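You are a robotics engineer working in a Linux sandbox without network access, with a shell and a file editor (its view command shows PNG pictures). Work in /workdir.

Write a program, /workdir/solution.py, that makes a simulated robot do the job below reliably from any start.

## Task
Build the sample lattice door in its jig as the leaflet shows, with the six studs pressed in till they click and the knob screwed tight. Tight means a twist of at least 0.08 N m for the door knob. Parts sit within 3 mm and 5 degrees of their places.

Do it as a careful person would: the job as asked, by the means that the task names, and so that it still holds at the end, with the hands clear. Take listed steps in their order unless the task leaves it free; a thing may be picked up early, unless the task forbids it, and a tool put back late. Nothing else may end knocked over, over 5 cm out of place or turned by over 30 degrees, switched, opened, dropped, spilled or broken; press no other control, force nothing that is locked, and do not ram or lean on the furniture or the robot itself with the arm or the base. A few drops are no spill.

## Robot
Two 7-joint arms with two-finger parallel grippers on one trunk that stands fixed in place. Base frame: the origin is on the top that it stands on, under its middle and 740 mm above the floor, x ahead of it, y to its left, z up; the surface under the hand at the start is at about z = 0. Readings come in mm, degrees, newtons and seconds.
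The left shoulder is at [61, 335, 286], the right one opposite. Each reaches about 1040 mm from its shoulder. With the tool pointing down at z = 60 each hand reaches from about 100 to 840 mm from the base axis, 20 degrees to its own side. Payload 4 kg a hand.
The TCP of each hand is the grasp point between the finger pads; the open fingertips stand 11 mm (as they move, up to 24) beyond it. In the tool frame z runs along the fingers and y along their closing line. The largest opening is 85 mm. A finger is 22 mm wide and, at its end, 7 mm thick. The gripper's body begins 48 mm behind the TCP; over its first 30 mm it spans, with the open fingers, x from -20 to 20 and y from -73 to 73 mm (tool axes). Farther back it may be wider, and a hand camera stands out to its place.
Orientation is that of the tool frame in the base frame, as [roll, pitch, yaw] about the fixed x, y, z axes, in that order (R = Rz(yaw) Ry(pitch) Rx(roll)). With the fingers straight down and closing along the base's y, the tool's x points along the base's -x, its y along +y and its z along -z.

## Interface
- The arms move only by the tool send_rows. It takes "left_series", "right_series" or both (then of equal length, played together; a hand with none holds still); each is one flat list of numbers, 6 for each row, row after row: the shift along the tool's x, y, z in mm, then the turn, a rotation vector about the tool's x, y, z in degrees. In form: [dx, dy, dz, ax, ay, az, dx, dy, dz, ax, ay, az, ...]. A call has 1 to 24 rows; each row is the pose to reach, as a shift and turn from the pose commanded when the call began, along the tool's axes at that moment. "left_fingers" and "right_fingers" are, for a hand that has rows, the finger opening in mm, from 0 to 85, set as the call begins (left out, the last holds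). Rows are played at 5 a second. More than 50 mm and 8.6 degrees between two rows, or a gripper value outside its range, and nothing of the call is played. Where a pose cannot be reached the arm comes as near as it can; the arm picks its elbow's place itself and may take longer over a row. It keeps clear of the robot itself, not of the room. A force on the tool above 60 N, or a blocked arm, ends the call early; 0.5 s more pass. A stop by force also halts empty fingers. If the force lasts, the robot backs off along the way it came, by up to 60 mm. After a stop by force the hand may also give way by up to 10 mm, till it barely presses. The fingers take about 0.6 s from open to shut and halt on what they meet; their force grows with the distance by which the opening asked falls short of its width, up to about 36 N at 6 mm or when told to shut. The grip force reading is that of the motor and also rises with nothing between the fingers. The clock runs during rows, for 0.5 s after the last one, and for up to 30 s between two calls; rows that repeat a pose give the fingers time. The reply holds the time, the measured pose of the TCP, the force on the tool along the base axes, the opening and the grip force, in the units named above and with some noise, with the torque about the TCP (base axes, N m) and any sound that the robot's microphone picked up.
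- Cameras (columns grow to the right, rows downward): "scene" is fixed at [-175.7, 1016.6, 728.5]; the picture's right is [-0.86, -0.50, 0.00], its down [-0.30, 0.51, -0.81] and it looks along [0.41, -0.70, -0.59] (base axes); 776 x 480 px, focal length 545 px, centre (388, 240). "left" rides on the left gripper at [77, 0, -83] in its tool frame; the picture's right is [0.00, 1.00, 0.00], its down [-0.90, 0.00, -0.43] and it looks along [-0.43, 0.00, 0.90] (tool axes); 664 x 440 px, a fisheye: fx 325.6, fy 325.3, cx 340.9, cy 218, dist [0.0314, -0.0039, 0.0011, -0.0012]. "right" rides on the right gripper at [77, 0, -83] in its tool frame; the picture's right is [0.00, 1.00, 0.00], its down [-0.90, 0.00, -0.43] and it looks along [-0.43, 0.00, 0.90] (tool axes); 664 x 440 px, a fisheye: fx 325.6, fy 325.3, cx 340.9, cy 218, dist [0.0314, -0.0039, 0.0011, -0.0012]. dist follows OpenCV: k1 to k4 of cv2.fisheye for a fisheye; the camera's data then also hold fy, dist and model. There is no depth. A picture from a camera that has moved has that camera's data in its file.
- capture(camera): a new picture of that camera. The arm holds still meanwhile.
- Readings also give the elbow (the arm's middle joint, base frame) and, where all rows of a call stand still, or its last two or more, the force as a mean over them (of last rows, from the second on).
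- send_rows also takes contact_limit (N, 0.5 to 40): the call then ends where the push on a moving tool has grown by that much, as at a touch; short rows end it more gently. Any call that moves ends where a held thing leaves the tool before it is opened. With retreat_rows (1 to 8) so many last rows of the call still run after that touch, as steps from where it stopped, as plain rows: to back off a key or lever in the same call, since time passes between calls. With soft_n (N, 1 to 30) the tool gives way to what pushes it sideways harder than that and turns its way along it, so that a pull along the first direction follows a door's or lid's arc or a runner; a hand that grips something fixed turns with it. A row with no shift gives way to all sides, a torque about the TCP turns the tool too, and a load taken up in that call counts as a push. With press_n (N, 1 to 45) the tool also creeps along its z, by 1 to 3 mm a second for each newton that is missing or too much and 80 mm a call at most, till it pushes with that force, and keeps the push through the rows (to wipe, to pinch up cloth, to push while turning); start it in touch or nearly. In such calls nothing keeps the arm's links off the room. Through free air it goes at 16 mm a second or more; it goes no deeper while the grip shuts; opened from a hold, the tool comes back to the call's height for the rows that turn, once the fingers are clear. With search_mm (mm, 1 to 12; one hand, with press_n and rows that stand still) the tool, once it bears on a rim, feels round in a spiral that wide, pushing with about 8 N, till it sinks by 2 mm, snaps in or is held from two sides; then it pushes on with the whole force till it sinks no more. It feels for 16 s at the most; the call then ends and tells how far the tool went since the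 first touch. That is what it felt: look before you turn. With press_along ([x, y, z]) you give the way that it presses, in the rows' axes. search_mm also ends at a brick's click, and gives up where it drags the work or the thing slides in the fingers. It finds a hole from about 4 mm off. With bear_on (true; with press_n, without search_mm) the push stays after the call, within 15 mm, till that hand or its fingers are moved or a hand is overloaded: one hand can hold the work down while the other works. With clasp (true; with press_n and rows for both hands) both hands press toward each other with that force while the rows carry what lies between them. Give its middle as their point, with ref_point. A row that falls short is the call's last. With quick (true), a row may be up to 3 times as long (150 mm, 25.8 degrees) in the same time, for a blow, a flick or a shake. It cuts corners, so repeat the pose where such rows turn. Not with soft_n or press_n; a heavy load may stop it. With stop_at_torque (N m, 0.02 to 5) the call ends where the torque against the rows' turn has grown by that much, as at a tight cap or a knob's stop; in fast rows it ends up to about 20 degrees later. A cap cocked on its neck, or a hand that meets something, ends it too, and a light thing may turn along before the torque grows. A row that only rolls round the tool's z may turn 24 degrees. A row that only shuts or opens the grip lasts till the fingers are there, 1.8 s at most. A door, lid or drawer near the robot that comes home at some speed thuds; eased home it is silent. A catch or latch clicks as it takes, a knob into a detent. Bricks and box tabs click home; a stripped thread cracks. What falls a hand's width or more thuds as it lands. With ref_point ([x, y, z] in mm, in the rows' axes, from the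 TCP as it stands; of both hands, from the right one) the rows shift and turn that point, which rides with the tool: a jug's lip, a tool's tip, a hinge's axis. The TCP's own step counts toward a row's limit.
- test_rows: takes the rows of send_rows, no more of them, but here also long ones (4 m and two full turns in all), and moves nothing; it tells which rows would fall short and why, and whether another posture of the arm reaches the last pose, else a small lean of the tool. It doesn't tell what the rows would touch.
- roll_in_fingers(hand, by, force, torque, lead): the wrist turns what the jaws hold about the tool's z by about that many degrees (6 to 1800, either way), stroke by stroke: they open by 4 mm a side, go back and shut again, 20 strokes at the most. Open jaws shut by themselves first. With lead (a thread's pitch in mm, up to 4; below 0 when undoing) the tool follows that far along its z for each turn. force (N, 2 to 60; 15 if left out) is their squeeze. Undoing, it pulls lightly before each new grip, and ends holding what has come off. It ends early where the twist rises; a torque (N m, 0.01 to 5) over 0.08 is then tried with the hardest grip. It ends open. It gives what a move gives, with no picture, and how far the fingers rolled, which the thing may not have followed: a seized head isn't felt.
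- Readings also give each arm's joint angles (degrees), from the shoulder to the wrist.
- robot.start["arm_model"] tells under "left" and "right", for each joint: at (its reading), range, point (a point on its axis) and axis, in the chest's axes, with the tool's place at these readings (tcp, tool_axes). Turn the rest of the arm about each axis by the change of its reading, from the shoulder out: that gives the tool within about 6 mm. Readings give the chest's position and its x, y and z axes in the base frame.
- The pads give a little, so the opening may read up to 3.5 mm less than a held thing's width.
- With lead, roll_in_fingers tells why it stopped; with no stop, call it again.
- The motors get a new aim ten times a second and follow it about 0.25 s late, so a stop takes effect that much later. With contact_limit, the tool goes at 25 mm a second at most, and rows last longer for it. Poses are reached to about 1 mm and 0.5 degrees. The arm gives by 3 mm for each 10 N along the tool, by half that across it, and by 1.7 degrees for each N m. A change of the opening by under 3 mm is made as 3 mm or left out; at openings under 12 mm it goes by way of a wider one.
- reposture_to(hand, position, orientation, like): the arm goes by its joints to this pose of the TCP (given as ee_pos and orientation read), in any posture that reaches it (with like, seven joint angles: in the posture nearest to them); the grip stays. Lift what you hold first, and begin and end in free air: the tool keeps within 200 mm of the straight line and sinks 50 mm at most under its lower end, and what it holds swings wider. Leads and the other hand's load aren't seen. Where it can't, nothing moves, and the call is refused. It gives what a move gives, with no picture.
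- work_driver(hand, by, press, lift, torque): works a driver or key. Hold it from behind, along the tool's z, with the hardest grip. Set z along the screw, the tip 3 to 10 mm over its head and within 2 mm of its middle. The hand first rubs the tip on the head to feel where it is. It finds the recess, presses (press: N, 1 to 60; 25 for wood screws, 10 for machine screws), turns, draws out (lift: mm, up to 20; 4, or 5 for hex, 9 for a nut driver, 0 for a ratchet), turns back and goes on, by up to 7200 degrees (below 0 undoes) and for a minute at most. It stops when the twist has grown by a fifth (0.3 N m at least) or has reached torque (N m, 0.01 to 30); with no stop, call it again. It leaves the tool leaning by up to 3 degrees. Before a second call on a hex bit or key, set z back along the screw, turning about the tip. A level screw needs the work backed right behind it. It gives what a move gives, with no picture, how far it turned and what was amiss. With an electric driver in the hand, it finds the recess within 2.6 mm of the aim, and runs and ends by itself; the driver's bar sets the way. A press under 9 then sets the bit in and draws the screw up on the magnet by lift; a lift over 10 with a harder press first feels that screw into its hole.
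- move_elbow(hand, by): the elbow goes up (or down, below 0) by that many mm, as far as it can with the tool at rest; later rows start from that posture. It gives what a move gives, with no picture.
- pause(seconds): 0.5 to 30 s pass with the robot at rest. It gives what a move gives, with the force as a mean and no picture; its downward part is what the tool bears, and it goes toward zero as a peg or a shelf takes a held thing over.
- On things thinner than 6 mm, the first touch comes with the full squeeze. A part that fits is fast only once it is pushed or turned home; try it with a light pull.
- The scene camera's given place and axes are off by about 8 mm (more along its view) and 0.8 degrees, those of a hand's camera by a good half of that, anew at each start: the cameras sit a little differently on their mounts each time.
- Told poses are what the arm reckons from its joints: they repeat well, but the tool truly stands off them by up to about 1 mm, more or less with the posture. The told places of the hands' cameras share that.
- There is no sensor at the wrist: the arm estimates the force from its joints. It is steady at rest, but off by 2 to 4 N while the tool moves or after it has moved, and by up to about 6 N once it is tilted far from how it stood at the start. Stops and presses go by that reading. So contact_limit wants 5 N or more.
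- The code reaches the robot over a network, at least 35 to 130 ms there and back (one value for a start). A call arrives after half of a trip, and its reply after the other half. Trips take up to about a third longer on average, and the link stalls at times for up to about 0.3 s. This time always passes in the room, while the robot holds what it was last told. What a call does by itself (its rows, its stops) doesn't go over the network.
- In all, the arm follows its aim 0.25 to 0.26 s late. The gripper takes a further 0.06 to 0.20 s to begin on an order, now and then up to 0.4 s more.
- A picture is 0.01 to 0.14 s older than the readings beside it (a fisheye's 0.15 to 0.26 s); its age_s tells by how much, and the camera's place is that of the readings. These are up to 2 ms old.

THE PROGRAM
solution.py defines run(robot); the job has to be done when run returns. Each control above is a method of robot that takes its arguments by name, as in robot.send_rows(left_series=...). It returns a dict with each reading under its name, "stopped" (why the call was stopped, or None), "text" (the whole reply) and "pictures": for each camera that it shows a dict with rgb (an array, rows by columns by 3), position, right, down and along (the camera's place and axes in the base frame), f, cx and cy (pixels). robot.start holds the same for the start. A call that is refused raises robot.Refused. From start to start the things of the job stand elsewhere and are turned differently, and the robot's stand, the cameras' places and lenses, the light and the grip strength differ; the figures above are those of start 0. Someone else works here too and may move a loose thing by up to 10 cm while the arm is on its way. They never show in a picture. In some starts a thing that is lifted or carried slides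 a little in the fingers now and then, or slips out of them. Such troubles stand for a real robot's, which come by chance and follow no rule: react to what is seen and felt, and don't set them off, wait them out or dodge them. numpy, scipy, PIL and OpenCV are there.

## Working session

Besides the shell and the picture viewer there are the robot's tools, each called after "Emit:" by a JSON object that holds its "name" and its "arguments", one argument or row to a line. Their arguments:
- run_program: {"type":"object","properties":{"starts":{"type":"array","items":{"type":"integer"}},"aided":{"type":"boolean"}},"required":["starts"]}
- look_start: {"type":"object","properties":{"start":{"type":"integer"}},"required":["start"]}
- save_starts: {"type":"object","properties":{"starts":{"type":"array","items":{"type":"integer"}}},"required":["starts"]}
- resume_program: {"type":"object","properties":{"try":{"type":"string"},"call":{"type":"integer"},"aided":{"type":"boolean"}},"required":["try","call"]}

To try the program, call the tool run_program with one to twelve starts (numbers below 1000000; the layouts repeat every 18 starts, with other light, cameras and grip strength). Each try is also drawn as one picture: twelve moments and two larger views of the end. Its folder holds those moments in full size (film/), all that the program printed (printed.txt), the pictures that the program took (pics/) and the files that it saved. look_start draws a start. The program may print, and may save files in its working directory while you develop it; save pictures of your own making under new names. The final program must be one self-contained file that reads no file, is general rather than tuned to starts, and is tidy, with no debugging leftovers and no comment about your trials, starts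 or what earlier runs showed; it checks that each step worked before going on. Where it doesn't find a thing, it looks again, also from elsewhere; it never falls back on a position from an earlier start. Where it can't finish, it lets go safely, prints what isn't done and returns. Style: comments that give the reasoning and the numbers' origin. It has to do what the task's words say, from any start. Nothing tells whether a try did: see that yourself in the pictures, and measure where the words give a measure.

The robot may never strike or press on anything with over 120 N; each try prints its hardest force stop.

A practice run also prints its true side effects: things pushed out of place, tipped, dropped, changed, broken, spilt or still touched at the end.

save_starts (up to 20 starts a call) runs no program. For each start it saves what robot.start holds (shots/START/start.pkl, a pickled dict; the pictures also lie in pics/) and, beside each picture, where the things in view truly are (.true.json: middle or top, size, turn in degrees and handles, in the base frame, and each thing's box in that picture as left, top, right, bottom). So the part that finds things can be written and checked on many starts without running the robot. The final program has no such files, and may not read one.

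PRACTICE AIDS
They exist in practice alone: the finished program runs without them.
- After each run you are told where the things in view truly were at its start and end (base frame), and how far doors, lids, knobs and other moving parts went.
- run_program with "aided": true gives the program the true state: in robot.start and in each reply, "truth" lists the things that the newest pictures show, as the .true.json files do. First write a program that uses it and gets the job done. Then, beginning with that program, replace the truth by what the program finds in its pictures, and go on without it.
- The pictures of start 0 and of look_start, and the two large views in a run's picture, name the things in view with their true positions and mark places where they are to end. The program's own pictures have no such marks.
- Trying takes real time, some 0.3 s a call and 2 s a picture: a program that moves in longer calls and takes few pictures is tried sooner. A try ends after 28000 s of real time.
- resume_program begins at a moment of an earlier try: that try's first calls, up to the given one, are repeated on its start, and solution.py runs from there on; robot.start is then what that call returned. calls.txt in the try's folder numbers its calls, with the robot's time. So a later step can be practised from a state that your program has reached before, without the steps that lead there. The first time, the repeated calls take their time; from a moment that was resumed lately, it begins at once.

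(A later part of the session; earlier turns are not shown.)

Emit:
{"name": "run_program", "arguments": {
  "starts": [18,21,23,27,31,34,19,20,35,26,29,30]
}}

```text
start 18: the program ran to its end; ended at 1646 s after 749 calls; force stops 0; side effects: none; picture: runs/020_start18/film.png
truly, at the start (base frame, mm): hinge stile middle [567.0, 529.0, 11.0], turned 92.0 degrees; lock stile middle [479.0, -62.0, 16.0], turned -87.0 degrees; kick rail middle [290.0, 428.0, 10.0], turned 102.0 degrees; lock rail middle [492.0, 288.0, 10.0], turned -178.0 degrees; head rail middle [305.0, 360.0, 10.0], turned -90.0 degrees; muntin middle [165.0, 596.0, 6.0], turned 102.0 degrees; raised panel middle [179.0, -261.0, 9.0], turned 50.0 degrees; long lattice bar middle [404.0, -170.0, 6.0], turned 108.0 degrees; raised panel middle [169.0, -371.0, 9.0], turned 179.0 degrees; long lattice bar middle [429.0, -356.0, 6.0], turned -164.0 degrees; short lattice bar middle [278.0, -131.0, 6.0], turned 79.0 degrees; short lattice bar middle [578.0, -199.0, 6.0], turned 13.0 degrees; short lattice bar middle [95.0, -28.0, 6.0], turned 178.0 degrees; door stud middle [346.0, 525.0, 7.0], turned 164.0 degrees; door stud middle [259.0, 318.0, 7.0], turned 88.0 degrees; door stud middle [474.0, 424.0, 7.0], turned 90.0 degrees
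truly, at the end (base frame, mm): hinge stile middle [398.0, 120.0, 23.0], turned -90.0 degrees; lock stile middle [254.0, 120.0, 28.0], turned -90.0 degrees; kick rail middle [325.0, 274.0, 22.0], turned -90.0 degrees; lock rail middle [325.0, 168.0, 22.0], turned -90.0 degrees; head rail middle [325.0, -36.0, 22.0], turned -90.0 degrees; muntin middle [325.0, 221.0, 28.0], turned -90.0 degrees; raised panel middle [358.0, 221.0, 31.0], turned 90.0 degrees; long lattice bar middle [305.0, 65.0, 28.0], turned 90.0 degrees; raised panel middle [292.0, 221.0, 31.0], turned 90.0 degrees; long lattice bar middle [345.0, 65.0, 28.0], turned -90.0 degrees; short lattice bar middle [325.0, 65.0, 28.0], turned 90.0 degrees; short lattice bar middle [325.0, 108.0, 28.0], turned 90.0 degrees; short lattice bar middle [325.0, 22.0, 28.0], turned -90.0 degrees; door stud middle [396.0, 165.0, 30.0], turned 68.0 degrees; door stud middle [254.0, -36.0, 30.0], turned -42.0 degrees; door stud middle [396.0, -36.0, 30.0], turned -144.0 degrees
The door is built.

start 21: the program ran to its end; ended at 1552 s after 689 calls; force stops 0; side effects: none; picture: runs/020_start21/film.png
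truly, at the start (base frame, mm): hinge stile middle [484.0, 173.0, 11.0], turned 89.0 degrees; lock stile middle [485.0, -266.0, 16.0], turned -89.0 degrees; kick rail middle [305.0, 278.0, 10.0], turned -90.0 degrees; lock rail middle [303.0, 223.0, 10.0], turned -87.0 degrees; head rail middle [289.0, 166.0, 10.0], turned -92.0 degrees; muntin middle [424.0, 406.0, 6.0], turned -166.0 degrees; raised panel middle [230.0, -450.0, 9.0], turned -6.0 degrees; long lattice bar middle [458.0, -577.0, 6.0], turned 172.0 degrees; raised panel middle [191.0, -562.0, 9.0], turned -166.0 degrees; long lattice bar middle [477.0, -470.0, 6.0], turned -5.0 degrees; short lattice bar middle [440.0, -368.0, 6.0], turned 6.0 degrees; short lattice bar middle [228.0, -322.0, 6.0], turned -111.0 degrees; short lattice bar middle [310.0, -389.0, 6.0], turned -98.0 degrees; door stud middle [161.0, 321.0, 7.0], turned 70.0 degrees; door stud middle [166.0, 103.0, 7.0], turned -157.0 degrees; door stud middle [547.0, 148.0, 7.0], turned 21.0 degrees
truly, at the end (base frame, mm): hinge stile middle [399.0, -80.0, 23.0], turned -90.0 degrees; lock stile middle [254.0, -80.0, 28.0], turned -90.0 degrees; kick rail middle [325.0, 74.0, 22.0], turned -90.0 degrees; lock rail middle [325.0, -32.0, 22.0], turned -90.0 degrees; head rail middle [326.0, -236.0, 22.0], turned -90.0 degrees; muntin middle [325.0, 20.0, 28.0], turned -90.0 degrees; raised panel middle [292.0, 20.0, 31.0], turned 90.0 degrees; long lattice bar middle [345.0, -135.0, 28.0], turned 90.0 degrees; raised panel middle [358.0, 20.0, 31.0], turned -90.0 degrees; long lattice bar middle [305.0, -135.0, 28.0], turned -90.0 degrees; short lattice bar middle [325.0, -92.0, 28.0], turned 90.0 degrees; short lattice bar middle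 [325.0, -179.0, 28.0], turned -90.0 degrees; short lattice bar middle [325.0, -136.0, 28.0], turned -90.0 degrees; door stud middle [254.0, -35.0, 30.0], turned 48.0 degrees; door stud middle [396.0, -236.0, 30.0], turned 164.0 degrees; door stud middle [254.0, -236.0, 30.0], turned 117.0 degrees
Trying again: the fingers met something on their way down to the hinge stile
The door is built.

start 23: the program ran to its end; ended at 1614 s after 733 calls; force stops 0; side effects: none; picture: runs/020_start23/film.png
truly, at the start (base frame, mm): hinge stile middle [385.0, 810.0, 11.0], turned -91.0 degrees; lock stile middle [392.0, 439.0, 16.0], turned 87.0 degrees; kick rail middle [130.0, 1002.0, 10.0], turned -79.0 degrees; lock rail middle [152.0, 932.0, 10.0], turned -90.0 degrees; head rail middle [177.0, 882.0, 10.0], turned -92.0 degrees; muntin middle [131.0, 1088.0, 6.0], turned -138.0 degrees; raised panel middle [175.0, 280.0, 9.0], turned -13.0 degrees; long lattice bar middle [259.0, 299.0, 6.0], turned -86.0 degrees; raised panel middle [223.0, 110.0, 9.0], turned -16.0 degrees; long lattice bar middle [308.0, 318.0, 6.0], turned -94.0 degrees; short lattice bar middle [-10.0, 532.0, 6.0], turned 158.0 degrees; short lattice bar middle [-35.0, 350.0, 6.0], turned -159.0 degrees; short lattice bar middle [22.0, 127.0, 6.0], turned 62.0 degrees; door stud middle [264.0, 1022.0, 7.0], turned -161.0 degrees; door stud middle [8.0, 788.0, 7.0], turned 102.0 degrees; door stud middle [476.0, 1020.0, 7.0], turned -137.0 degrees
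truly, at the end (base frame, mm): hinge stile middle [298.0, 620.0, 23.0], turned -90.0 degrees; lock stile middle [154.0, 620.0, 28.0], turned -90.0 degrees; kick rail middle [225.0, 773.0, 22.0], turned -90.0 degrees; lock rail middle [225.0, 667.0, 22.0], turned -90.0 degrees; head rail middle [225.0, 464.0, 22.0], turned -90.0 degrees; muntin middle [225.0, 721.0, 28.0], turned -90.0 degrees; raised panel middle [192.0, 720.0, 31.0], turned 90.0 degrees; long lattice bar middle [245.0, 565.0, 28.0], turned 90.0 degrees; raised panel middle [258.0, 721.0, 31.0], turned 90.0 degrees; long lattice bar middle [205.0, 564.0, 28.0], turned -90.0 degrees; short lattice bar middle [225.0, 608.0, 28.0], turned 90.0 degrees; short lattice bar middle [225.0, 565.0, 28.0], turned 90.0 degrees; short lattice bar middle [225.0, 522.0, 28.0], turned 90.0 degrees; door stud middle [154.0, 665.0, 30.0], turned -143.0 degrees; door stud middle [154.0, 464.0, 30.0], turned 133.0 degrees; door stud middle [296.0, 464.0, 30.0], turned 167.0 degrees
Trying again: the fingers did not close on the stud as they should
The door is built.

start 27: the program ran to its end; ended at 1756 s after 771 calls; force stops 0; side effects: none; picture: runs/020_start27/film.png
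truly, at the start (base frame, mm): hinge stile middle [542.0, 593.0, 11.0], turned -98.0 degrees; lock stile middle [427.0, -71.0, 16.0], turned -90.0 degrees; kick rail middle [75.0, 506.0, 10.0], turned -16.0 degrees; lock rail middle [260.0, 474.0, 10.0], turned -86.0 degrees; head rail middle [226.0, 400.0, 10.0], turned -92.0 degrees; muntin middle [195.0, 592.0, 6.0], turned -106.0 degrees; raised panel middle [227.0, -238.0, 9.0], turned -21.0 degrees; long lattice bar middle [313.0, -185.0, 6.0], turned -85.0 degrees; raised panel middle [193.0, -367.0, 9.0], turned -178.0 degrees; long lattice bar middle [374.0, -196.0, 6.0], turned -97.0 degrees; short lattice bar middle [129.0, 89.0, 6.0], turned 180.0 degrees; short lattice bar middle [197.0, -114.0, 6.0], turned 46.0 degrees; short lattice bar middle [125.0, -18.0, 6.0], turned -103.0 degrees; door stud middle [421.0, 662.0, 7.0], turned -62.0 degrees; door stud middle [439.0, 488.0, 7.0], turned -124.0 degrees; door stud middle [442.0, 288.0, 7.0], turned -152.0 degrees
truly, at the end (base frame, mm): hinge stile middle [348.0, 170.0, 23.0], turned -90.0 degrees; lock stile middle [204.0, 170.0, 28.0], turned -90.0 degrees; kick rail middle [275.0, 323.0, 22.0], turned -90.0 degrees; lock rail middle [275.0, 217.0, 22.0], turned -90.0 degrees; head rail middle [275.0, 14.0, 22.0], turned -90.0 degrees; muntin middle [275.0, 270.0, 28.0], turned 90.0 degrees; raised panel middle [307.0, 271.0, 31.0], turned -90.0 degrees; long lattice bar middle [295.0, 115.0, 28.0], turned -90.0 degrees; raised panel middle [243.0, 271.0, 31.0], turned 90.0 degrees; long lattice bar middle [255.0, 115.0, 28.0], turned -90.0 degrees; short lattice bar middle [275.0, 158.0, 28.0], turned 90.0 degrees; short lattice bar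 middle [275.0, 71.0, 28.0], turned 90.0 degrees; short lattice bar middle [275.0, 115.0, 28.0], turned -90.0 degrees; door stud middle [346.0, 14.0, 30.0], turned 102.0 degrees; door stud middle [346.0, 215.0, 30.0], turned -135.0 degrees; door stud middle [204.0, 215.0, 30.0], turned 36.0 degrees
Trying again: the stud has tipped in the fingers
Trying again: the fingers did not close on the long bar as they should
Trying again: the fingers did not close on the short bar as they should
The door is built.

start 31: the program ran to its end; ended at 1310 s after 382 calls; force stops 0; side effects: none; picture: runs/020_start31/film.png
truly, at the start (base frame, mm): hinge stile middle [476.0, 530.0, 11.0], turned 91.0 degrees; lock stile middle [481.0, 31.0, 16.0], turned -89.0 degrees; kick rail middle [362.0, 652.0, 10.0], turned 2.0 degrees; lock rail middle [305.0, 523.0, 10.0], turned -90.0 degrees; head rail middle [291.0, 444.0, 11.0], turned -73.0 degrees; muntin middle [83.0, 479.0, 6.0], turned 71.0 degrees; raised panel middle [327.0, -270.0, 9.0], turned 87.0 degrees; long lattice bar middle [376.0, -86.0, 6.0], turned -91.0 degrees; raised panel middle [121.0, -234.0, 9.0], turned -157.0 degrees; long lattice bar middle [589.0, -165.0, 6.0], turned -109.0 degrees; short lattice bar middle [276.0, -53.0, 6.0], turned -81.0 degrees; short lattice bar middle [138.0, 105.0, 6.0], turned 10.0 degrees; short lattice bar middle [268.0, -152.0, 6.0], turned 174.0 degrees; door stud middle [577.0, 684.0, 7.0], turned -173.0 degrees; door stud middle [565.0, 556.0, 7.0], turned -2.0 degrees; door stud middle [253.0, 697.0, 7.0], turned -113.0 degrees
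truly, at the end (base frame, mm): hinge stile middle [398.0, 220.0, 23.0], turned -90.0 degrees; lock stile middle [254.0, 220.0, 28.0], turned -90.0 degrees; kick rail middle [325.0, 373.0, 22.0], turned -90.0 degrees; lock rail middle [325.0, 267.0, 22.0], turned -90.0 degrees; head rail middle [325.0, 64.0, 22.0], turned -90.0 degrees; muntin middle [83.0, 479.0, 6.0], turned 71.0 degrees; raised panel middle [327.0, -270.0, 9.0], turned 87.0 degrees; long lattice bar middle [376.0, -86.0, 6.0], turned -91.0 degrees; raised panel middle [121.0, -234.0, 9.0], turned -157.0 degrees; long lattice bar middle [589.0, -165.0, 6.0], turned -109.0 degrees; short lattice bar middle [268.0, -152.0, 6.0], turned 174.0 degrees; door stud middle [254.0, 376.0, 32.0], turned 155.0 degrees; door stud middle [396.0, 64.0, 32.0], turned -107.0 degrees; door stud middle [396.0, 265.0, 32.0], turned -119.0 degrees; door stud middle [396.0, 376.0, 32.0], turned 127.0 degrees; door stud middle [561.0, 460.0, 7.0], turned 151.0 degrees
Trying again: no arm can take a stud to its place
Trying again: no arm can take a stud to its place
Trying again: no arm can take a stud to its place
Trying again: no arm can take a stud to its place
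Trying again: no arm can take a stud to its place
Trying again: no arm can take a stud to its place
Trying again: no arm can take a stud to its place
Trying again: no arm can take a stud to its place
Trying again: no arm can take a stud to its place
Trying again: no arm can take a stud to its place
Trying again: no arm can take a stud to its place
Trying again: no arm can take a stud to its place
Trying again: no arm can take a stud to its place
Trying again: no arm can take a stud to its place
Trying again: no arm can take a stud to its place
Stopped: no arm can take a stud to its place
Not done: stud (not fast), stud (not fast), stud (not fast), stud (not fast), stud (not fast), stud, muntin, panel, panel, long bar, long bar, short bar, short bar, short bar, knob

start 34: the program ran to its end; ended at 1847 s after 832 calls; force stops 0; side effects: none; picture: runs/020_start34/film.png
truly, at the start (base frame, mm): hinge stile middle [487.0, 210.0, 11.0], turned -90.0 degrees; lock stile middle [485.0, -152.0, 16.0], turned -88.0 degrees; kick rail middle [445.0, 509.0, 10.0], turned 86.0 degrees; lock rail middle [308.0, 319.0, 10.0], turned -84.0 degrees; head rail middle [305.0, 260.0, 10.0], turned -90.0 degrees; muntin middle [170.0, 313.0, 6.0], turned -100.0 degrees; raised panel middle [297.0, -349.0, 9.0], turned 4.0 degrees; long lattice bar middle [369.0, -286.0, 6.0], turned -90.0 degrees; raised panel middle [337.0, -461.0, 9.0], turned -71.0 degrees; long lattice bar middle [503.0, -410.0, 6.0], turned -43.0 degrees; short lattice bar middle [146.0, -86.0, 6.0], turned -35.0 degrees; short lattice bar middle [183.0, -215.0, 6.0], turned -90.0 degrees; short lattice bar middle [252.0, -253.0, 6.0], turned 84.0 degrees; door stud middle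 [137.0, 228.0, 7.0], turned 39.0 degrees; door stud middle [304.0, 224.0, 7.0], turned 30.0 degrees; door stud middle [441.0, 151.0, 7.0], turned 156.0 degrees
truly, at the end (base frame, mm): hinge stile middle [398.0, 20.0, 23.0], turned -90.0 degrees; lock stile middle [254.0, 20.0, 28.0], turned -90.0 degrees; kick rail middle [325.0, 174.0, 22.0], turned -90.0 degrees; lock rail middle [325.0, 68.0, 22.0], turned -90.0 degrees; head rail middle [325.0, -136.0, 22.0], turned -90.0 degrees; muntin middle [325.0, 121.0, 28.0], turned -90.0 degrees; raised panel middle [358.0, 121.0, 31.0], turned 90.0 degrees; raised panel middle [292.0, 121.0, 31.0], turned -90.0 degrees; long lattice bar middle [305.0, -35.0, 28.0], turned -90.0 degrees; short lattice bar middle [325.0, 8.0, 28.0], turned -90.0 degrees; short lattice bar middle [325.0, -79.0, 28.0], turned 90.0 degrees; short lattice bar middle [325.0, -35.0, 28.0], turned 90.0 degrees; door stud middle [254.0, 176.0, 30.0], turned 84.0 degrees; door stud middle [254.0, 65.0, 30.0], turned -50.0 degrees; door stud middle [396.0, 176.0, 30.0], turned 104.0 degrees; door knob middle [252.0, 26.0, 46.0], turned 15.0 degrees
Trying again: the short bar does not go into its place
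The door is built.

start 19: the program ran to its end; ended at 1521 s after 685 calls; force stops 0; side effects: none; picture: runs/020_start19/film.png
truly, at the start (base frame, mm): hinge stile middle [481.0, 518.0, 11.0], turned -91.0 degrees; lock stile middle [488.0, 149.0, 16.0], turned -90.0 degrees; kick rail middle [271.0, 686.0, 10.0], turned -80.0 degrees; lock rail middle [305.0, 623.0, 10.0], turned -90.0 degrees; head rail middle [379.0, 801.0, 10.0], turned 95.0 degrees; muntin middle [280.0, 743.0, 6.0], turned -4.0 degrees; raised panel middle [147.0, -199.0, 9.0], turned -154.0 degrees; long lattice bar middle [378.0, -15.0, 6.0], turned -87.0 degrees; raised panel middle [307.0, -122.0, 9.0], turned 118.0 degrees; long lattice bar middle [535.0, -113.0, 6.0], turned 47.0 degrees; short lattice bar middle [135.0, 142.0, 6.0], turned 164.0 degrees; short lattice bar middle [175.0, 310.0, 6.0], turned 142.0 degrees; short lattice bar middle [265.0, 60.0, 6.0], turned -123.0 degrees; door stud middle [184.0, 568.0, 7.0], turned 147.0 degrees; door stud middle [199.0, 751.0, 7.0], turned -94.0 degrees; door stud middle [541.0, 607.0, 7.0], turned 36.0 degrees
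truly, at the end (base frame, mm): hinge stile middle [398.0, 320.0, 23.0], turned -90.0 degrees; lock stile middle [254.0, 320.0, 28.0], turned -90.0 degrees; kick rail middle [325.0, 474.0, 22.0], turned -90.0 degrees; lock rail middle [325.0, 368.0, 22.0], turned -90.0 degrees; head rail middle [325.0, 164.0, 22.0], turned -90.0 degrees; muntin middle [325.0, 420.0, 28.0], turned -90.0 degrees; raised panel middle [293.0, 420.0, 31.0], turned -90.0 degrees; long lattice bar middle [305.0, 265.0, 28.0], turned -90.0 degrees; raised panel middle [357.0, 420.0, 31.0], turned 90.0 degrees; long lattice bar middle [345.0, 265.0, 28.0], turned 90.0 degrees; short lattice bar middle [325.0, 265.0, 28.0], turned 90.0 degrees; short lattice bar middle [325.0, 222.0, 28.0], turned 90.0 degrees; short lattice bar middle [325.0, 308.0, 28.0], turned -90.0 degrees; door stud middle [253.0, 476.0, 30.0], turned -114.0 degrees; door stud middle [396.0, 164.0, 30.0], turned -69.0 degrees; door stud middle [254.0, 164.0, 30.0], turned 28.0 degrees
Trying again: the fingers did not close on the stud as they should
Trying again: the fingers did not close on the stud as they should
The door is built.

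start 20: the program ran to its end; ended at 1714 s after 803 calls; force stops 0; side effects: none; picture: runs/020_start20/film.png
truly, at the start (base frame, mm): hinge stile middle [487.0, 410.0, 11.0], turned -90.0 degrees; lock stile middle [482.0, -19.0, 16.0], turned -85.0 degrees; kick rail middle [305.0, 578.0, 10.0], turned -90.0 degrees; lock rail middle [305.0, 510.0, 10.0], turned -88.0 degrees; head rail middle [308.0, 452.0, 10.0], turned -94.0 degrees; muntin middle [208.0, 674.0, 6.0], turned 152.0 degrees; raised panel middle [237.0, -99.0, 9.0], turned -3.0 degrees; long lattice bar middle [385.0, -88.0, 6.0], turned -92.0 degrees; raised panel middle [251.0, -258.0, 9.0], turned 3.0 degrees; long lattice bar middle [427.0, -83.0, 6.0], turned -90.0 degrees; short lattice bar middle [134.0, 4.0, 6.0], turned 119.0 degrees; short lattice bar middle [330.0, -157.0, 6.0], turned 1.0 degrees; short lattice bar middle [167.0, 134.0, 6.0], turned -28.0 degrees; door stud middle [552.0, 471.0, 7.0], turned -119.0 degrees; door stud middle [442.0, 390.0, 7.0], turned -173.0 degrees; door stud middle [352.0, 649.0, 7.0], turned -108.0 degrees
truly, at the end (base frame, mm): hinge stile middle [398.0, 220.0, 23.0], turned -90.0 degrees; lock stile middle [254.0, 220.0, 28.0], turned -90.0 degrees; kick rail middle [325.0, 373.0, 22.0], turned -90.0 degrees; lock rail middle [325.0, 267.0, 22.0], turned -90.0 degrees; head rail middle [325.0, 64.0, 22.0], turned -90.0 degrees; muntin middle [325.0, 320.0, 28.0], turned 90.0 degrees; raised panel middle [358.0, 320.0, 31.0], turned -90.0 degrees; long lattice bar middle [345.0, 164.0, 28.0], turned -90.0 degrees; raised panel middle [293.0, 321.0, 31.0], turned -90.0 degrees; long lattice bar middle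 [305.0, 164.0, 28.0], turned -90.0 degrees; short lattice bar middle [325.0, 165.0, 28.0], turned 90.0 degrees; short lattice bar middle [325.0, 121.0, 28.0], turned 90.0 degrees; short lattice bar middle [325.0, 208.0, 28.0], turned -90.0 degrees; door stud middle [396.0, 265.0, 30.0], turned 54.0 degrees; door stud middle [396.0, 376.0, 30.0], turned 138.0 degrees; door stud middle [253.0, 376.0, 30.0], turned -16.0 degrees
Trying again: the fingers did not close on the stud as they should
Trying again: the right arm was stopped: stopped in row 5 (right hand): the held thing left the tool; the commanded pose is now the measured one
Trying again: the knob does not sit in its place
Trying again: the knob does not sit in its place
The door is built.

start 35: the program ran to its end; ended at 1576 s after 742 calls; force stops 0; side effects: none; picture: runs/020_start35/film.png
truly, at the start (base frame, mm): hinge stile middle [487.0, 60.0, 11.0], turned -90.0 degrees; lock stile middle [482.0, -310.0, 16.0], turned -92.0 degrees; kick rail middle [257.0, 238.0, 10.0], turned -90.0 degrees; lock rail middle [292.0, 181.0, 10.0], turned -95.0 degrees; head rail middle [289.0, 111.0, 10.0], turned -89.0 degrees; muntin middle [226.0, 319.0, 6.0], turned 131.0 degrees; raised panel middle [155.0, -481.0, 9.0], turned 32.0 degrees; long lattice bar middle [389.0, -460.0, 6.0], turned -90.0 degrees; raised panel middle [554.0, -543.0, 9.0], turned 67.0 degrees; long lattice bar middle [379.0, -645.0, 6.0], turned 3.0 degrees; short lattice bar middle [217.0, -558.0, 6.0], turned 103.0 degrees; short lattice bar middle [226.0, -396.0, 6.0], turned 89.0 degrees; short lattice bar middle [327.0, -451.0, 6.0], turned 2.0 degrees; door stud middle [527.0, 270.0,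 7.0], turned 37.0 degrees; door stud middle [379.0, 300.0, 7.0], turned -114.0 degrees; door stud middle [644.0, 314.0, 7.0], turned -50.0 degrees
truly, at the end (base frame, mm): hinge stile middle [398.0, -130.0, 23.0], turned -90.0 degrees; lock stile middle [254.0, -130.0, 28.0], turned -90.0 degrees; kick rail middle [325.0, 24.0, 22.0], turned -90.0 degrees; lock rail middle [325.0, -82.0, 22.0], turned -90.0 degrees; head rail middle [325.0, -286.0, 22.0], turned -90.0 degrees; muntin middle [325.0, -29.0, 28.0], turned 90.0 degrees; raised panel middle [293.0, -29.0, 31.0], turned 90.0 degrees; long lattice bar middle [345.0, -185.0, 28.0], turned -90.0 degrees; raised panel middle [358.0, -29.0, 31.0], turned 90.0 degrees; long lattice bar middle [305.0, -185.0, 28.0], turned 90.0 degrees; short lattice bar middle [325.0, -185.0, 28.0], turned 90.0 degrees; short lattice bar middle [325.0, -228.0, 28.0], turned 90.0 degrees; short lattice bar middle [325.0, -142.0, 28.0], turned 90.0 degrees; door stud middle [396.0, -85.0, 30.0], turned 52.0 degrees; door stud middle [254.0, 26.0, 30.0], turned 23.0 degrees; door stud middle [254.0, -85.0, 30.0], turned -15.0 degrees
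Trying again: the left arm was stopped: stopped in row 5 (left hand): the held thing left the tool; the commanded pose is now the measured one
Trying again: the right arm was stopped: stopped in row 5 (right hand): the held thing left the tool; the commanded pose is now the measured one
The door is built.

start 26: the program ran to its end; ended at 1652 s after 760 calls; force stops 0; side effects: none; picture: runs/020_start26/film.png
truly, at the start (base frame, mm): hinge stile middle [502.0, 100.0, 11.0], turned -90.0 degrees; lock stile middle [489.0, -323.0, 16.0], turned 95.0 degrees; kick rail middle [305.0, 278.0, 10.0], turned -90.0 degrees; lock rail middle [305.0, 223.0, 10.0], turned -90.0 degrees; head rail middle [90.0, 171.0, 10.0], turned 168.0 degrees; muntin middle [176.0, 369.0, 6.0], turned 116.0 degrees; raised panel middle [203.0, -445.0, 9.0], turned 4.0 degrees; long lattice bar middle [390.0, -426.0, 6.0], turned -96.0 degrees; raised panel middle [244.0, -570.0, 9.0], turned -79.0 degrees; long lattice bar middle [210.0, -276.0, 6.0], turned -179.0 degrees; short lattice bar middle [242.0, -336.0, 6.0], turned -111.0 degrees; short lattice bar middle [428.0, -362.0, 6.0], turned 1.0 degrees; short lattice bar middle [246.0, -389.0, 6.0], turned -88.0 degrees; door stud middle [332.0, 159.0, 7.0], turned 168.0 degrees; door stud middle [343.0, 414.0, 7.0], turned -30.0 degrees; door stud middle [591.0, 281.0, 7.0], turned 48.0 degrees
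truly, at the end (base frame, mm): hinge stile middle [399.0, -80.0, 23.0], turned -90.0 degrees; lock stile middle [254.0, -80.0, 28.0], turned -90.0 degrees; kick rail middle [325.0, 74.0, 22.0], turned -90.0 degrees; lock rail middle [325.0, -32.0, 22.0], turned -90.0 degrees; head rail middle [325.0, -236.0, 22.0], turned -90.0 degrees; muntin middle [325.0, 21.0, 28.0], turned 90.0 degrees; raised panel middle [293.0, 21.0, 31.0], turned 90.0 degrees; long lattice bar middle [305.0, -135.0, 28.0], turned -90.0 degrees; raised panel middle [358.0, 21.0, 31.0], turned -90.0 degrees; long lattice bar middle [345.0, -135.0, 28.0], turned 90.0 degrees; short lattice bar middle [325.0, -178.0, 28.0], turned -90.0 degrees; short lattice bar middle [325.0, -92.0, 28.0], turned 90.0 degrees; short lattice bar middle [325.0, -135.0, 28.0], turned -90.0 degrees; door stud middle [396.0, -35.0, 30.0], turned 65.0 degrees; door stud middle [254.0, 76.0, 30.0], turned 96.0 degrees; door stud middle [396.0, 76.0, 30.0], turned 47.0 degrees
Trying again: the fingers met something on their way down to the lock rail
Trying again: the long bar does not go into its place
The door is built.

start 29: the program ran to its end; ended at 1568 s after 685 calls; force stops 0; side effects: none; picture: runs/020_start29/film.png
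truly, at the start (base frame, mm): hinge stile middle [492.0, 439.0, 11.0], turned -89.0 degrees; lock stile middle [471.0, 46.0, 16.0], turned -90.0 degrees; kick rail middle [288.0, 589.0, 10.0], turned -90.0 degrees; lock rail middle [216.0, 510.0, 10.0], turned -89.0 degrees; head rail middle [305.0, 460.0, 10.0], turned -90.0 degrees; muntin middle [331.0, 681.0, 6.0], turned -84.0 degrees; raised panel middle [311.0, -109.0, 9.0], turned -59.0 degrees; long lattice bar middle [385.0, -80.0, 6.0], turned -88.0 degrees; raised panel middle [118.0, -183.0, 9.0], turned 43.0 degrees; long lattice bar middle [424.0, -80.0, 6.0], turned -93.0 degrees; short lattice bar middle [234.0, -1.0, 6.0], turned -112.0 degrees; short lattice bar middle [309.0, -244.0, 6.0], turned 8.0 degrees; short lattice bar middle [220.0, -155.0, 6.0], turned 7.0 degrees; door stud middle [129.0, 655.0, 7.0], turned 143.0 degrees; door stud middle [189.0, 688.0, 7.0], turned -46.0 degrees; door stud middle [256.0, 423.0, 7.0], turned 164.0 degrees
truly, at the end (base frame, mm): hinge stile middle [398.0, 220.0, 23.0], turned -90.0 degrees; lock stile middle [254.0, 220.0, 28.0], turned -90.0 degrees; kick rail middle [325.0, 374.0, 22.0], turned -90.0 degrees; lock rail middle [325.0, 268.0, 22.0], turned -90.0 degrees; head rail middle [325.0, 64.0, 22.0], turned -90.0 degrees; muntin middle [325.0, 320.0, 28.0], turned -90.0 degrees; raised panel middle [357.0, 320.0, 31.0], turned -90.0 degrees; long lattice bar middle [305.0, 165.0, 28.0], turned -90.0 degrees; raised panel middle [293.0, 320.0, 31.0], turned 90.0 degrees; long lattice bar middle [345.0, 165.0, 28.0], turned -90.0 degrees; short lattice bar middle [325.0, 208.0, 28.0], turned -90.0 degrees; short lattice bar middle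 [325.0, 122.0, 28.0], turned 90.0 degrees; short lattice bar middle [325.0, 165.0, 28.0], turned 90.0 degrees; door stud middle [396.0, 64.0, 30.0], turned -98.0 degrees; door stud middle [396.0, 265.0, 30.0], turned -139.0 degrees; door stud middle [396.0, 376.0, 30.0], turned -164.0 degrees
The door is built.

start 30: the program ran to its end; ended at 2407 s after 915 calls; force stops 0; side effects: none; picture: runs/020_start30/film.png
truly, at the start (base frame, mm): hinge stile middle [486.0, 442.0, 11.0], turned -87.0 degrees; lock stile middle [499.0, 27.0, 16.0], turned -89.0 degrees; kick rail middle [285.0, 591.0, 10.0], turned -93.0 degrees; lock rail middle [278.0, 524.0, 10.0], turned -80.0 degrees; head rail middle [305.0, 460.0, 10.0], turned -90.0 degrees; muntin middle [560.0, 497.0, 6.0], turned -103.0 degrees; raised panel middle [163.0, -125.0, 9.0], turned -32.0 degrees; long lattice bar middle [379.0, -97.0, 6.0], turned -92.0 degrees; raised panel middle [256.0, -298.0, 9.0], turned -153.0 degrees; long lattice bar middle [437.0, -73.0, 6.0], turned 94.0 degrees; short lattice bar middle [120.0, 100.0, 6.0], turned 86.0 degrees; short lattice bar middle [190.0, -32.0, 6.0], turned -118.0 degrees; short lattice bar middle [577.0, -190.0, 6.0], turned 138.0 degrees; door stud middle [621.0, 642.0, 7.0], turned 15.0 degrees; door stud middle [265.0, 714.0, 7.0], turned -122.0 degrees; door stud middle [122.0, 575.0, 7.0], turned 56.0 degrees
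truly, at the end (base frame, mm): hinge stile middle [398.0, 220.0, 23.0], turned -90.0 degrees; lock stile middle [254.0, 220.0, 28.0], turned -90.0 degrees; kick rail middle [325.0, 374.0, 22.0], turned -90.0 degrees; lock rail middle [325.0, 268.0, 22.0], turned -90.0 degrees; head rail middle [325.0, 64.0, 22.0], turned -90.0 degrees; muntin middle [325.0, 321.0, 28.0], turned -90.0 degrees; raised panel middle [358.0, 320.0, 31.0], turned -90.0 degrees; long lattice bar middle [345.0, 165.0, 28.0], turned -90.0 degrees; raised panel middle [293.0, 321.0, 31.0], turned -90.0 degrees; long lattice bar middle [305.0, 165.0, 28.0], turned 90.0 degrees; short lattice bar middle [325.0, 208.0, 28.0], turned 90.0 degrees; short lattice bar middle [325.0, 121.0, 28.0], turned -90.0 degrees; short lattice bar middle [325.0, 165.0, 28.0], turned 90.0 degrees; door stud middle [254.0, 265.0, 30.0], turned -45.0 degrees; door stud middle [254.0, 64.0, 30.0], turned -62.0 degrees; door stud middle [396.0, 376.0, 30.0], turned 105.0 degrees
Trying again: the left arm was stopped: stopped in row 11 (left hand): the held thing left the tool; the commanded pose is now the measured one
Trying again: no arm can take a hinge stile to its place
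Trying again: no arm can take a hinge stile to its place
Trying again: no arm can take a hinge stile to its place
Trying again: no arm can take a hinge stile to its place
Trying again: no arm can take a hinge stile to its place
Trying again: the right arm was stopped: stopped in row 5 (right hand): the held thing left the tool; the commanded pose is now the measured one
Trying again: there is no way for the stud
The door is built.
```

```bash
cd /workdir && cat dev/lg.sh dev/mv.sh && ls runs/020_start31 && grep -v '^ *[0-9.]*   \.' runs/020_start31/log.txt | grep -n -E "PLAN|MISHAP|found stud|gone|inspected stud" | tail -50 | cut -c1-200
```

```text
#!/bin/bash
# lg.sh run_start [from to] : log without moves
grep -v "^ *[0-9.]*   \. \|proposal\|  fits\|picture\| found \|aligned\|calibration" /workdir/runs/$1/log.txt | awk -v a=${2:-0} -v b=${3:-99999} '$1>=a && $1<=b' | cut -c1-170
#!/bin/bash
awk -v a=$2 -v b=$3 '$1>=a && $1<=b' /workdir/runs/$1/log.txt | grep -v "proposal\|  fits" | sed 's/  */ /g; s/\[ /[/g' | cut -c1-${4:-230}
calls.txt
film
film.png
log.txt
pics
pics.pk
printed.txt
solution.py
state.pk
134: 314.6 PLAN hinge stile left seat [478.6 531.3   0.5] [-0.  -0.  32.4] 0.0
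151: 379.9 PLAN head rail left seat [291.  444.6   1. ] [ 4.2  0.  37.9] 5.0
169: 426.0 PLAN lock rail left seat [304.8 520.7   0.1] [ 4.2  0.  37.9] 5.0
194: 495.5 PLAN kick rail left seat [359.3 651.6   0.1] [ 4.2  0.  37.9] 5.0
211: 553.0 PLAN stud left seat [230.7 631.7   0.2] [13.1  0.  28.5] 18.0
214: 555.8 inspected stud 0 [-0.1 -0.  -0.2  0.   0.   0.6] 0.72 22.75
228: 578.7 PLAN stud left seat [254.5 699.    0. ] [13.1  0.  28.5] 18.0
231: 584.3 inspected stud 0 [-0.4  0.1 -0.   0.   0.  -1.6] 0.73 22.92
245: 613.2 PLAN stud left seat [563.3 556.    0.3] [13.1  0.  28.5] 18.0
248: 618.7 inspected stud 0 [-0.7 -0.7 -0.3 -0.  -0.  -0.9] 0.72 20.93
262: 646.8 PLAN stud left detour [578.8 684.8  -0. ] [ 4.   0.  26.3] 0.0
265: 659.0 inspected stud 0 [-0.4 -0.2  0.   0.   0.  -1.8] 0.72 28.87
266: 680.8 PLAN stud left seat [504.8 521.    0. ] [13.1  0.  28.5] 18.0
269: 682.5 inspected stud 0 [ 0.1 -4.   0.   0.   0.  -0.5] 0.74 22.93
283: 707.5 PLAN stud left detour [629.1 504.9   0. ] [ 4.  -0.  26.3] 0.0
286: 744.0 inspected stud 0 [ 1.4  0.5  0.  -0.  -0.   0.5] 0.74 31.24
287: 776.6 PLAN stud left seat [504.8 521.    0. ] [13.1  0.  28.5] 18.0
290: 783.1 inspected stud 0 [-0.2  3.4  0.  -0.   0.  -0.3] 0.73 22.01
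304: 805.9 PLAN stud left detour [562.7 459.6   0.1] [-3.   2.8 28.5] 32.03
307: 825.8 inspected stud 0 [ 0.8  0.3 -0.1 -0.   0.   1.1] 0.74 35.07
310: 865.1 inspected stud 0 [-1.3  0.3  0.  -0.  -0.  -0.4] 0.73 24.34
311: 865.1 MISHAP no arm can take a stud to its place
314: 896.4 inspected stud 0 [-0.2 -0.3  0.   0.   0.   0.1] 0.71 22.86
315: 896.4 MISHAP no arm can take a stud to its place
318: 927.7 inspected stud 0 [ 0.   0.1  0.  -0.  -0.   0. ] 0.71 22.48
319: 927.7 MISHAP no arm can take a stud to its place
322: 959.0 inspected stud 0 [ 0.  -0.  -0.   0.  -0.   0.1] 0.71 22.49
323: 959.0 MISHAP no arm can take a stud to its place
326: 990.3 inspected stud 0 [-0.  -0.1  0.   0.  -0.  -0. ] 0.71 22.57
327: 990.3 MISHAP no arm can take a stud to its place
330:1021.6 inspected stud 0 [ 0.1  0.1  0.  -0.   0.   0.1] 0.71 22.75
331:1021.6 MISHAP no arm can take a stud to its place
334:1053.0 inspected stud 0 [-0.1 -0.1 -0.   0.  -0.  -0. ] 0.71 22.75
335:1053.0 MISHAP no arm can take a stud to its place
338:1084.3 inspected stud 0 [ 0.1  0.1  0.  -0.   0.  -0. ] 0.71 23.09
339:1084.3 MISHAP no arm can take a stud to its place
342:1115.6 inspected stud 0 [-0.   0.  -0.   0.   0.  -0.1] 0.71 22.73
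343:1115.6 MISHAP no arm can take a stud to its place
346:1146.9 inspected stud 0 [-0.1 -0.1  0.   0.  -0.   0.1] 0.71 22.56
347:1146.9 MISHAP no arm can take a stud to its place
350:1178.2 inspected stud 0 [ 0.  0.  0. -0. -0.  0.] 0.71 22.63
351:1178.2 MISHAP no arm can take a stud to its place
354:1209.5 inspected stud 0 [ 0.1  0.  -0.  -0.   0.  -0.1] 0.71 22.6
355:1209.5 MISHAP no arm can take a stud to its place
358:1240.8 inspected stud 0 [-0.1 -0.1  0.   0.   0.   0. ] 0.71 22.55
359:1240.8 MISHAP no arm can take a stud to its place
362:1272.1 inspected stud 0 [ 0.1  0.1 -0.  -0.  -0.   0.1] 0.72 22.74
363:1272.1 MISHAP no arm can take a stud to its place
366:1303.4 inspected stud 0 [-0.1 -0.1  0.   0.   0.   0. ] 0.72 22.99
367:1303.4 MISHAP no arm can take a stud to its place
```

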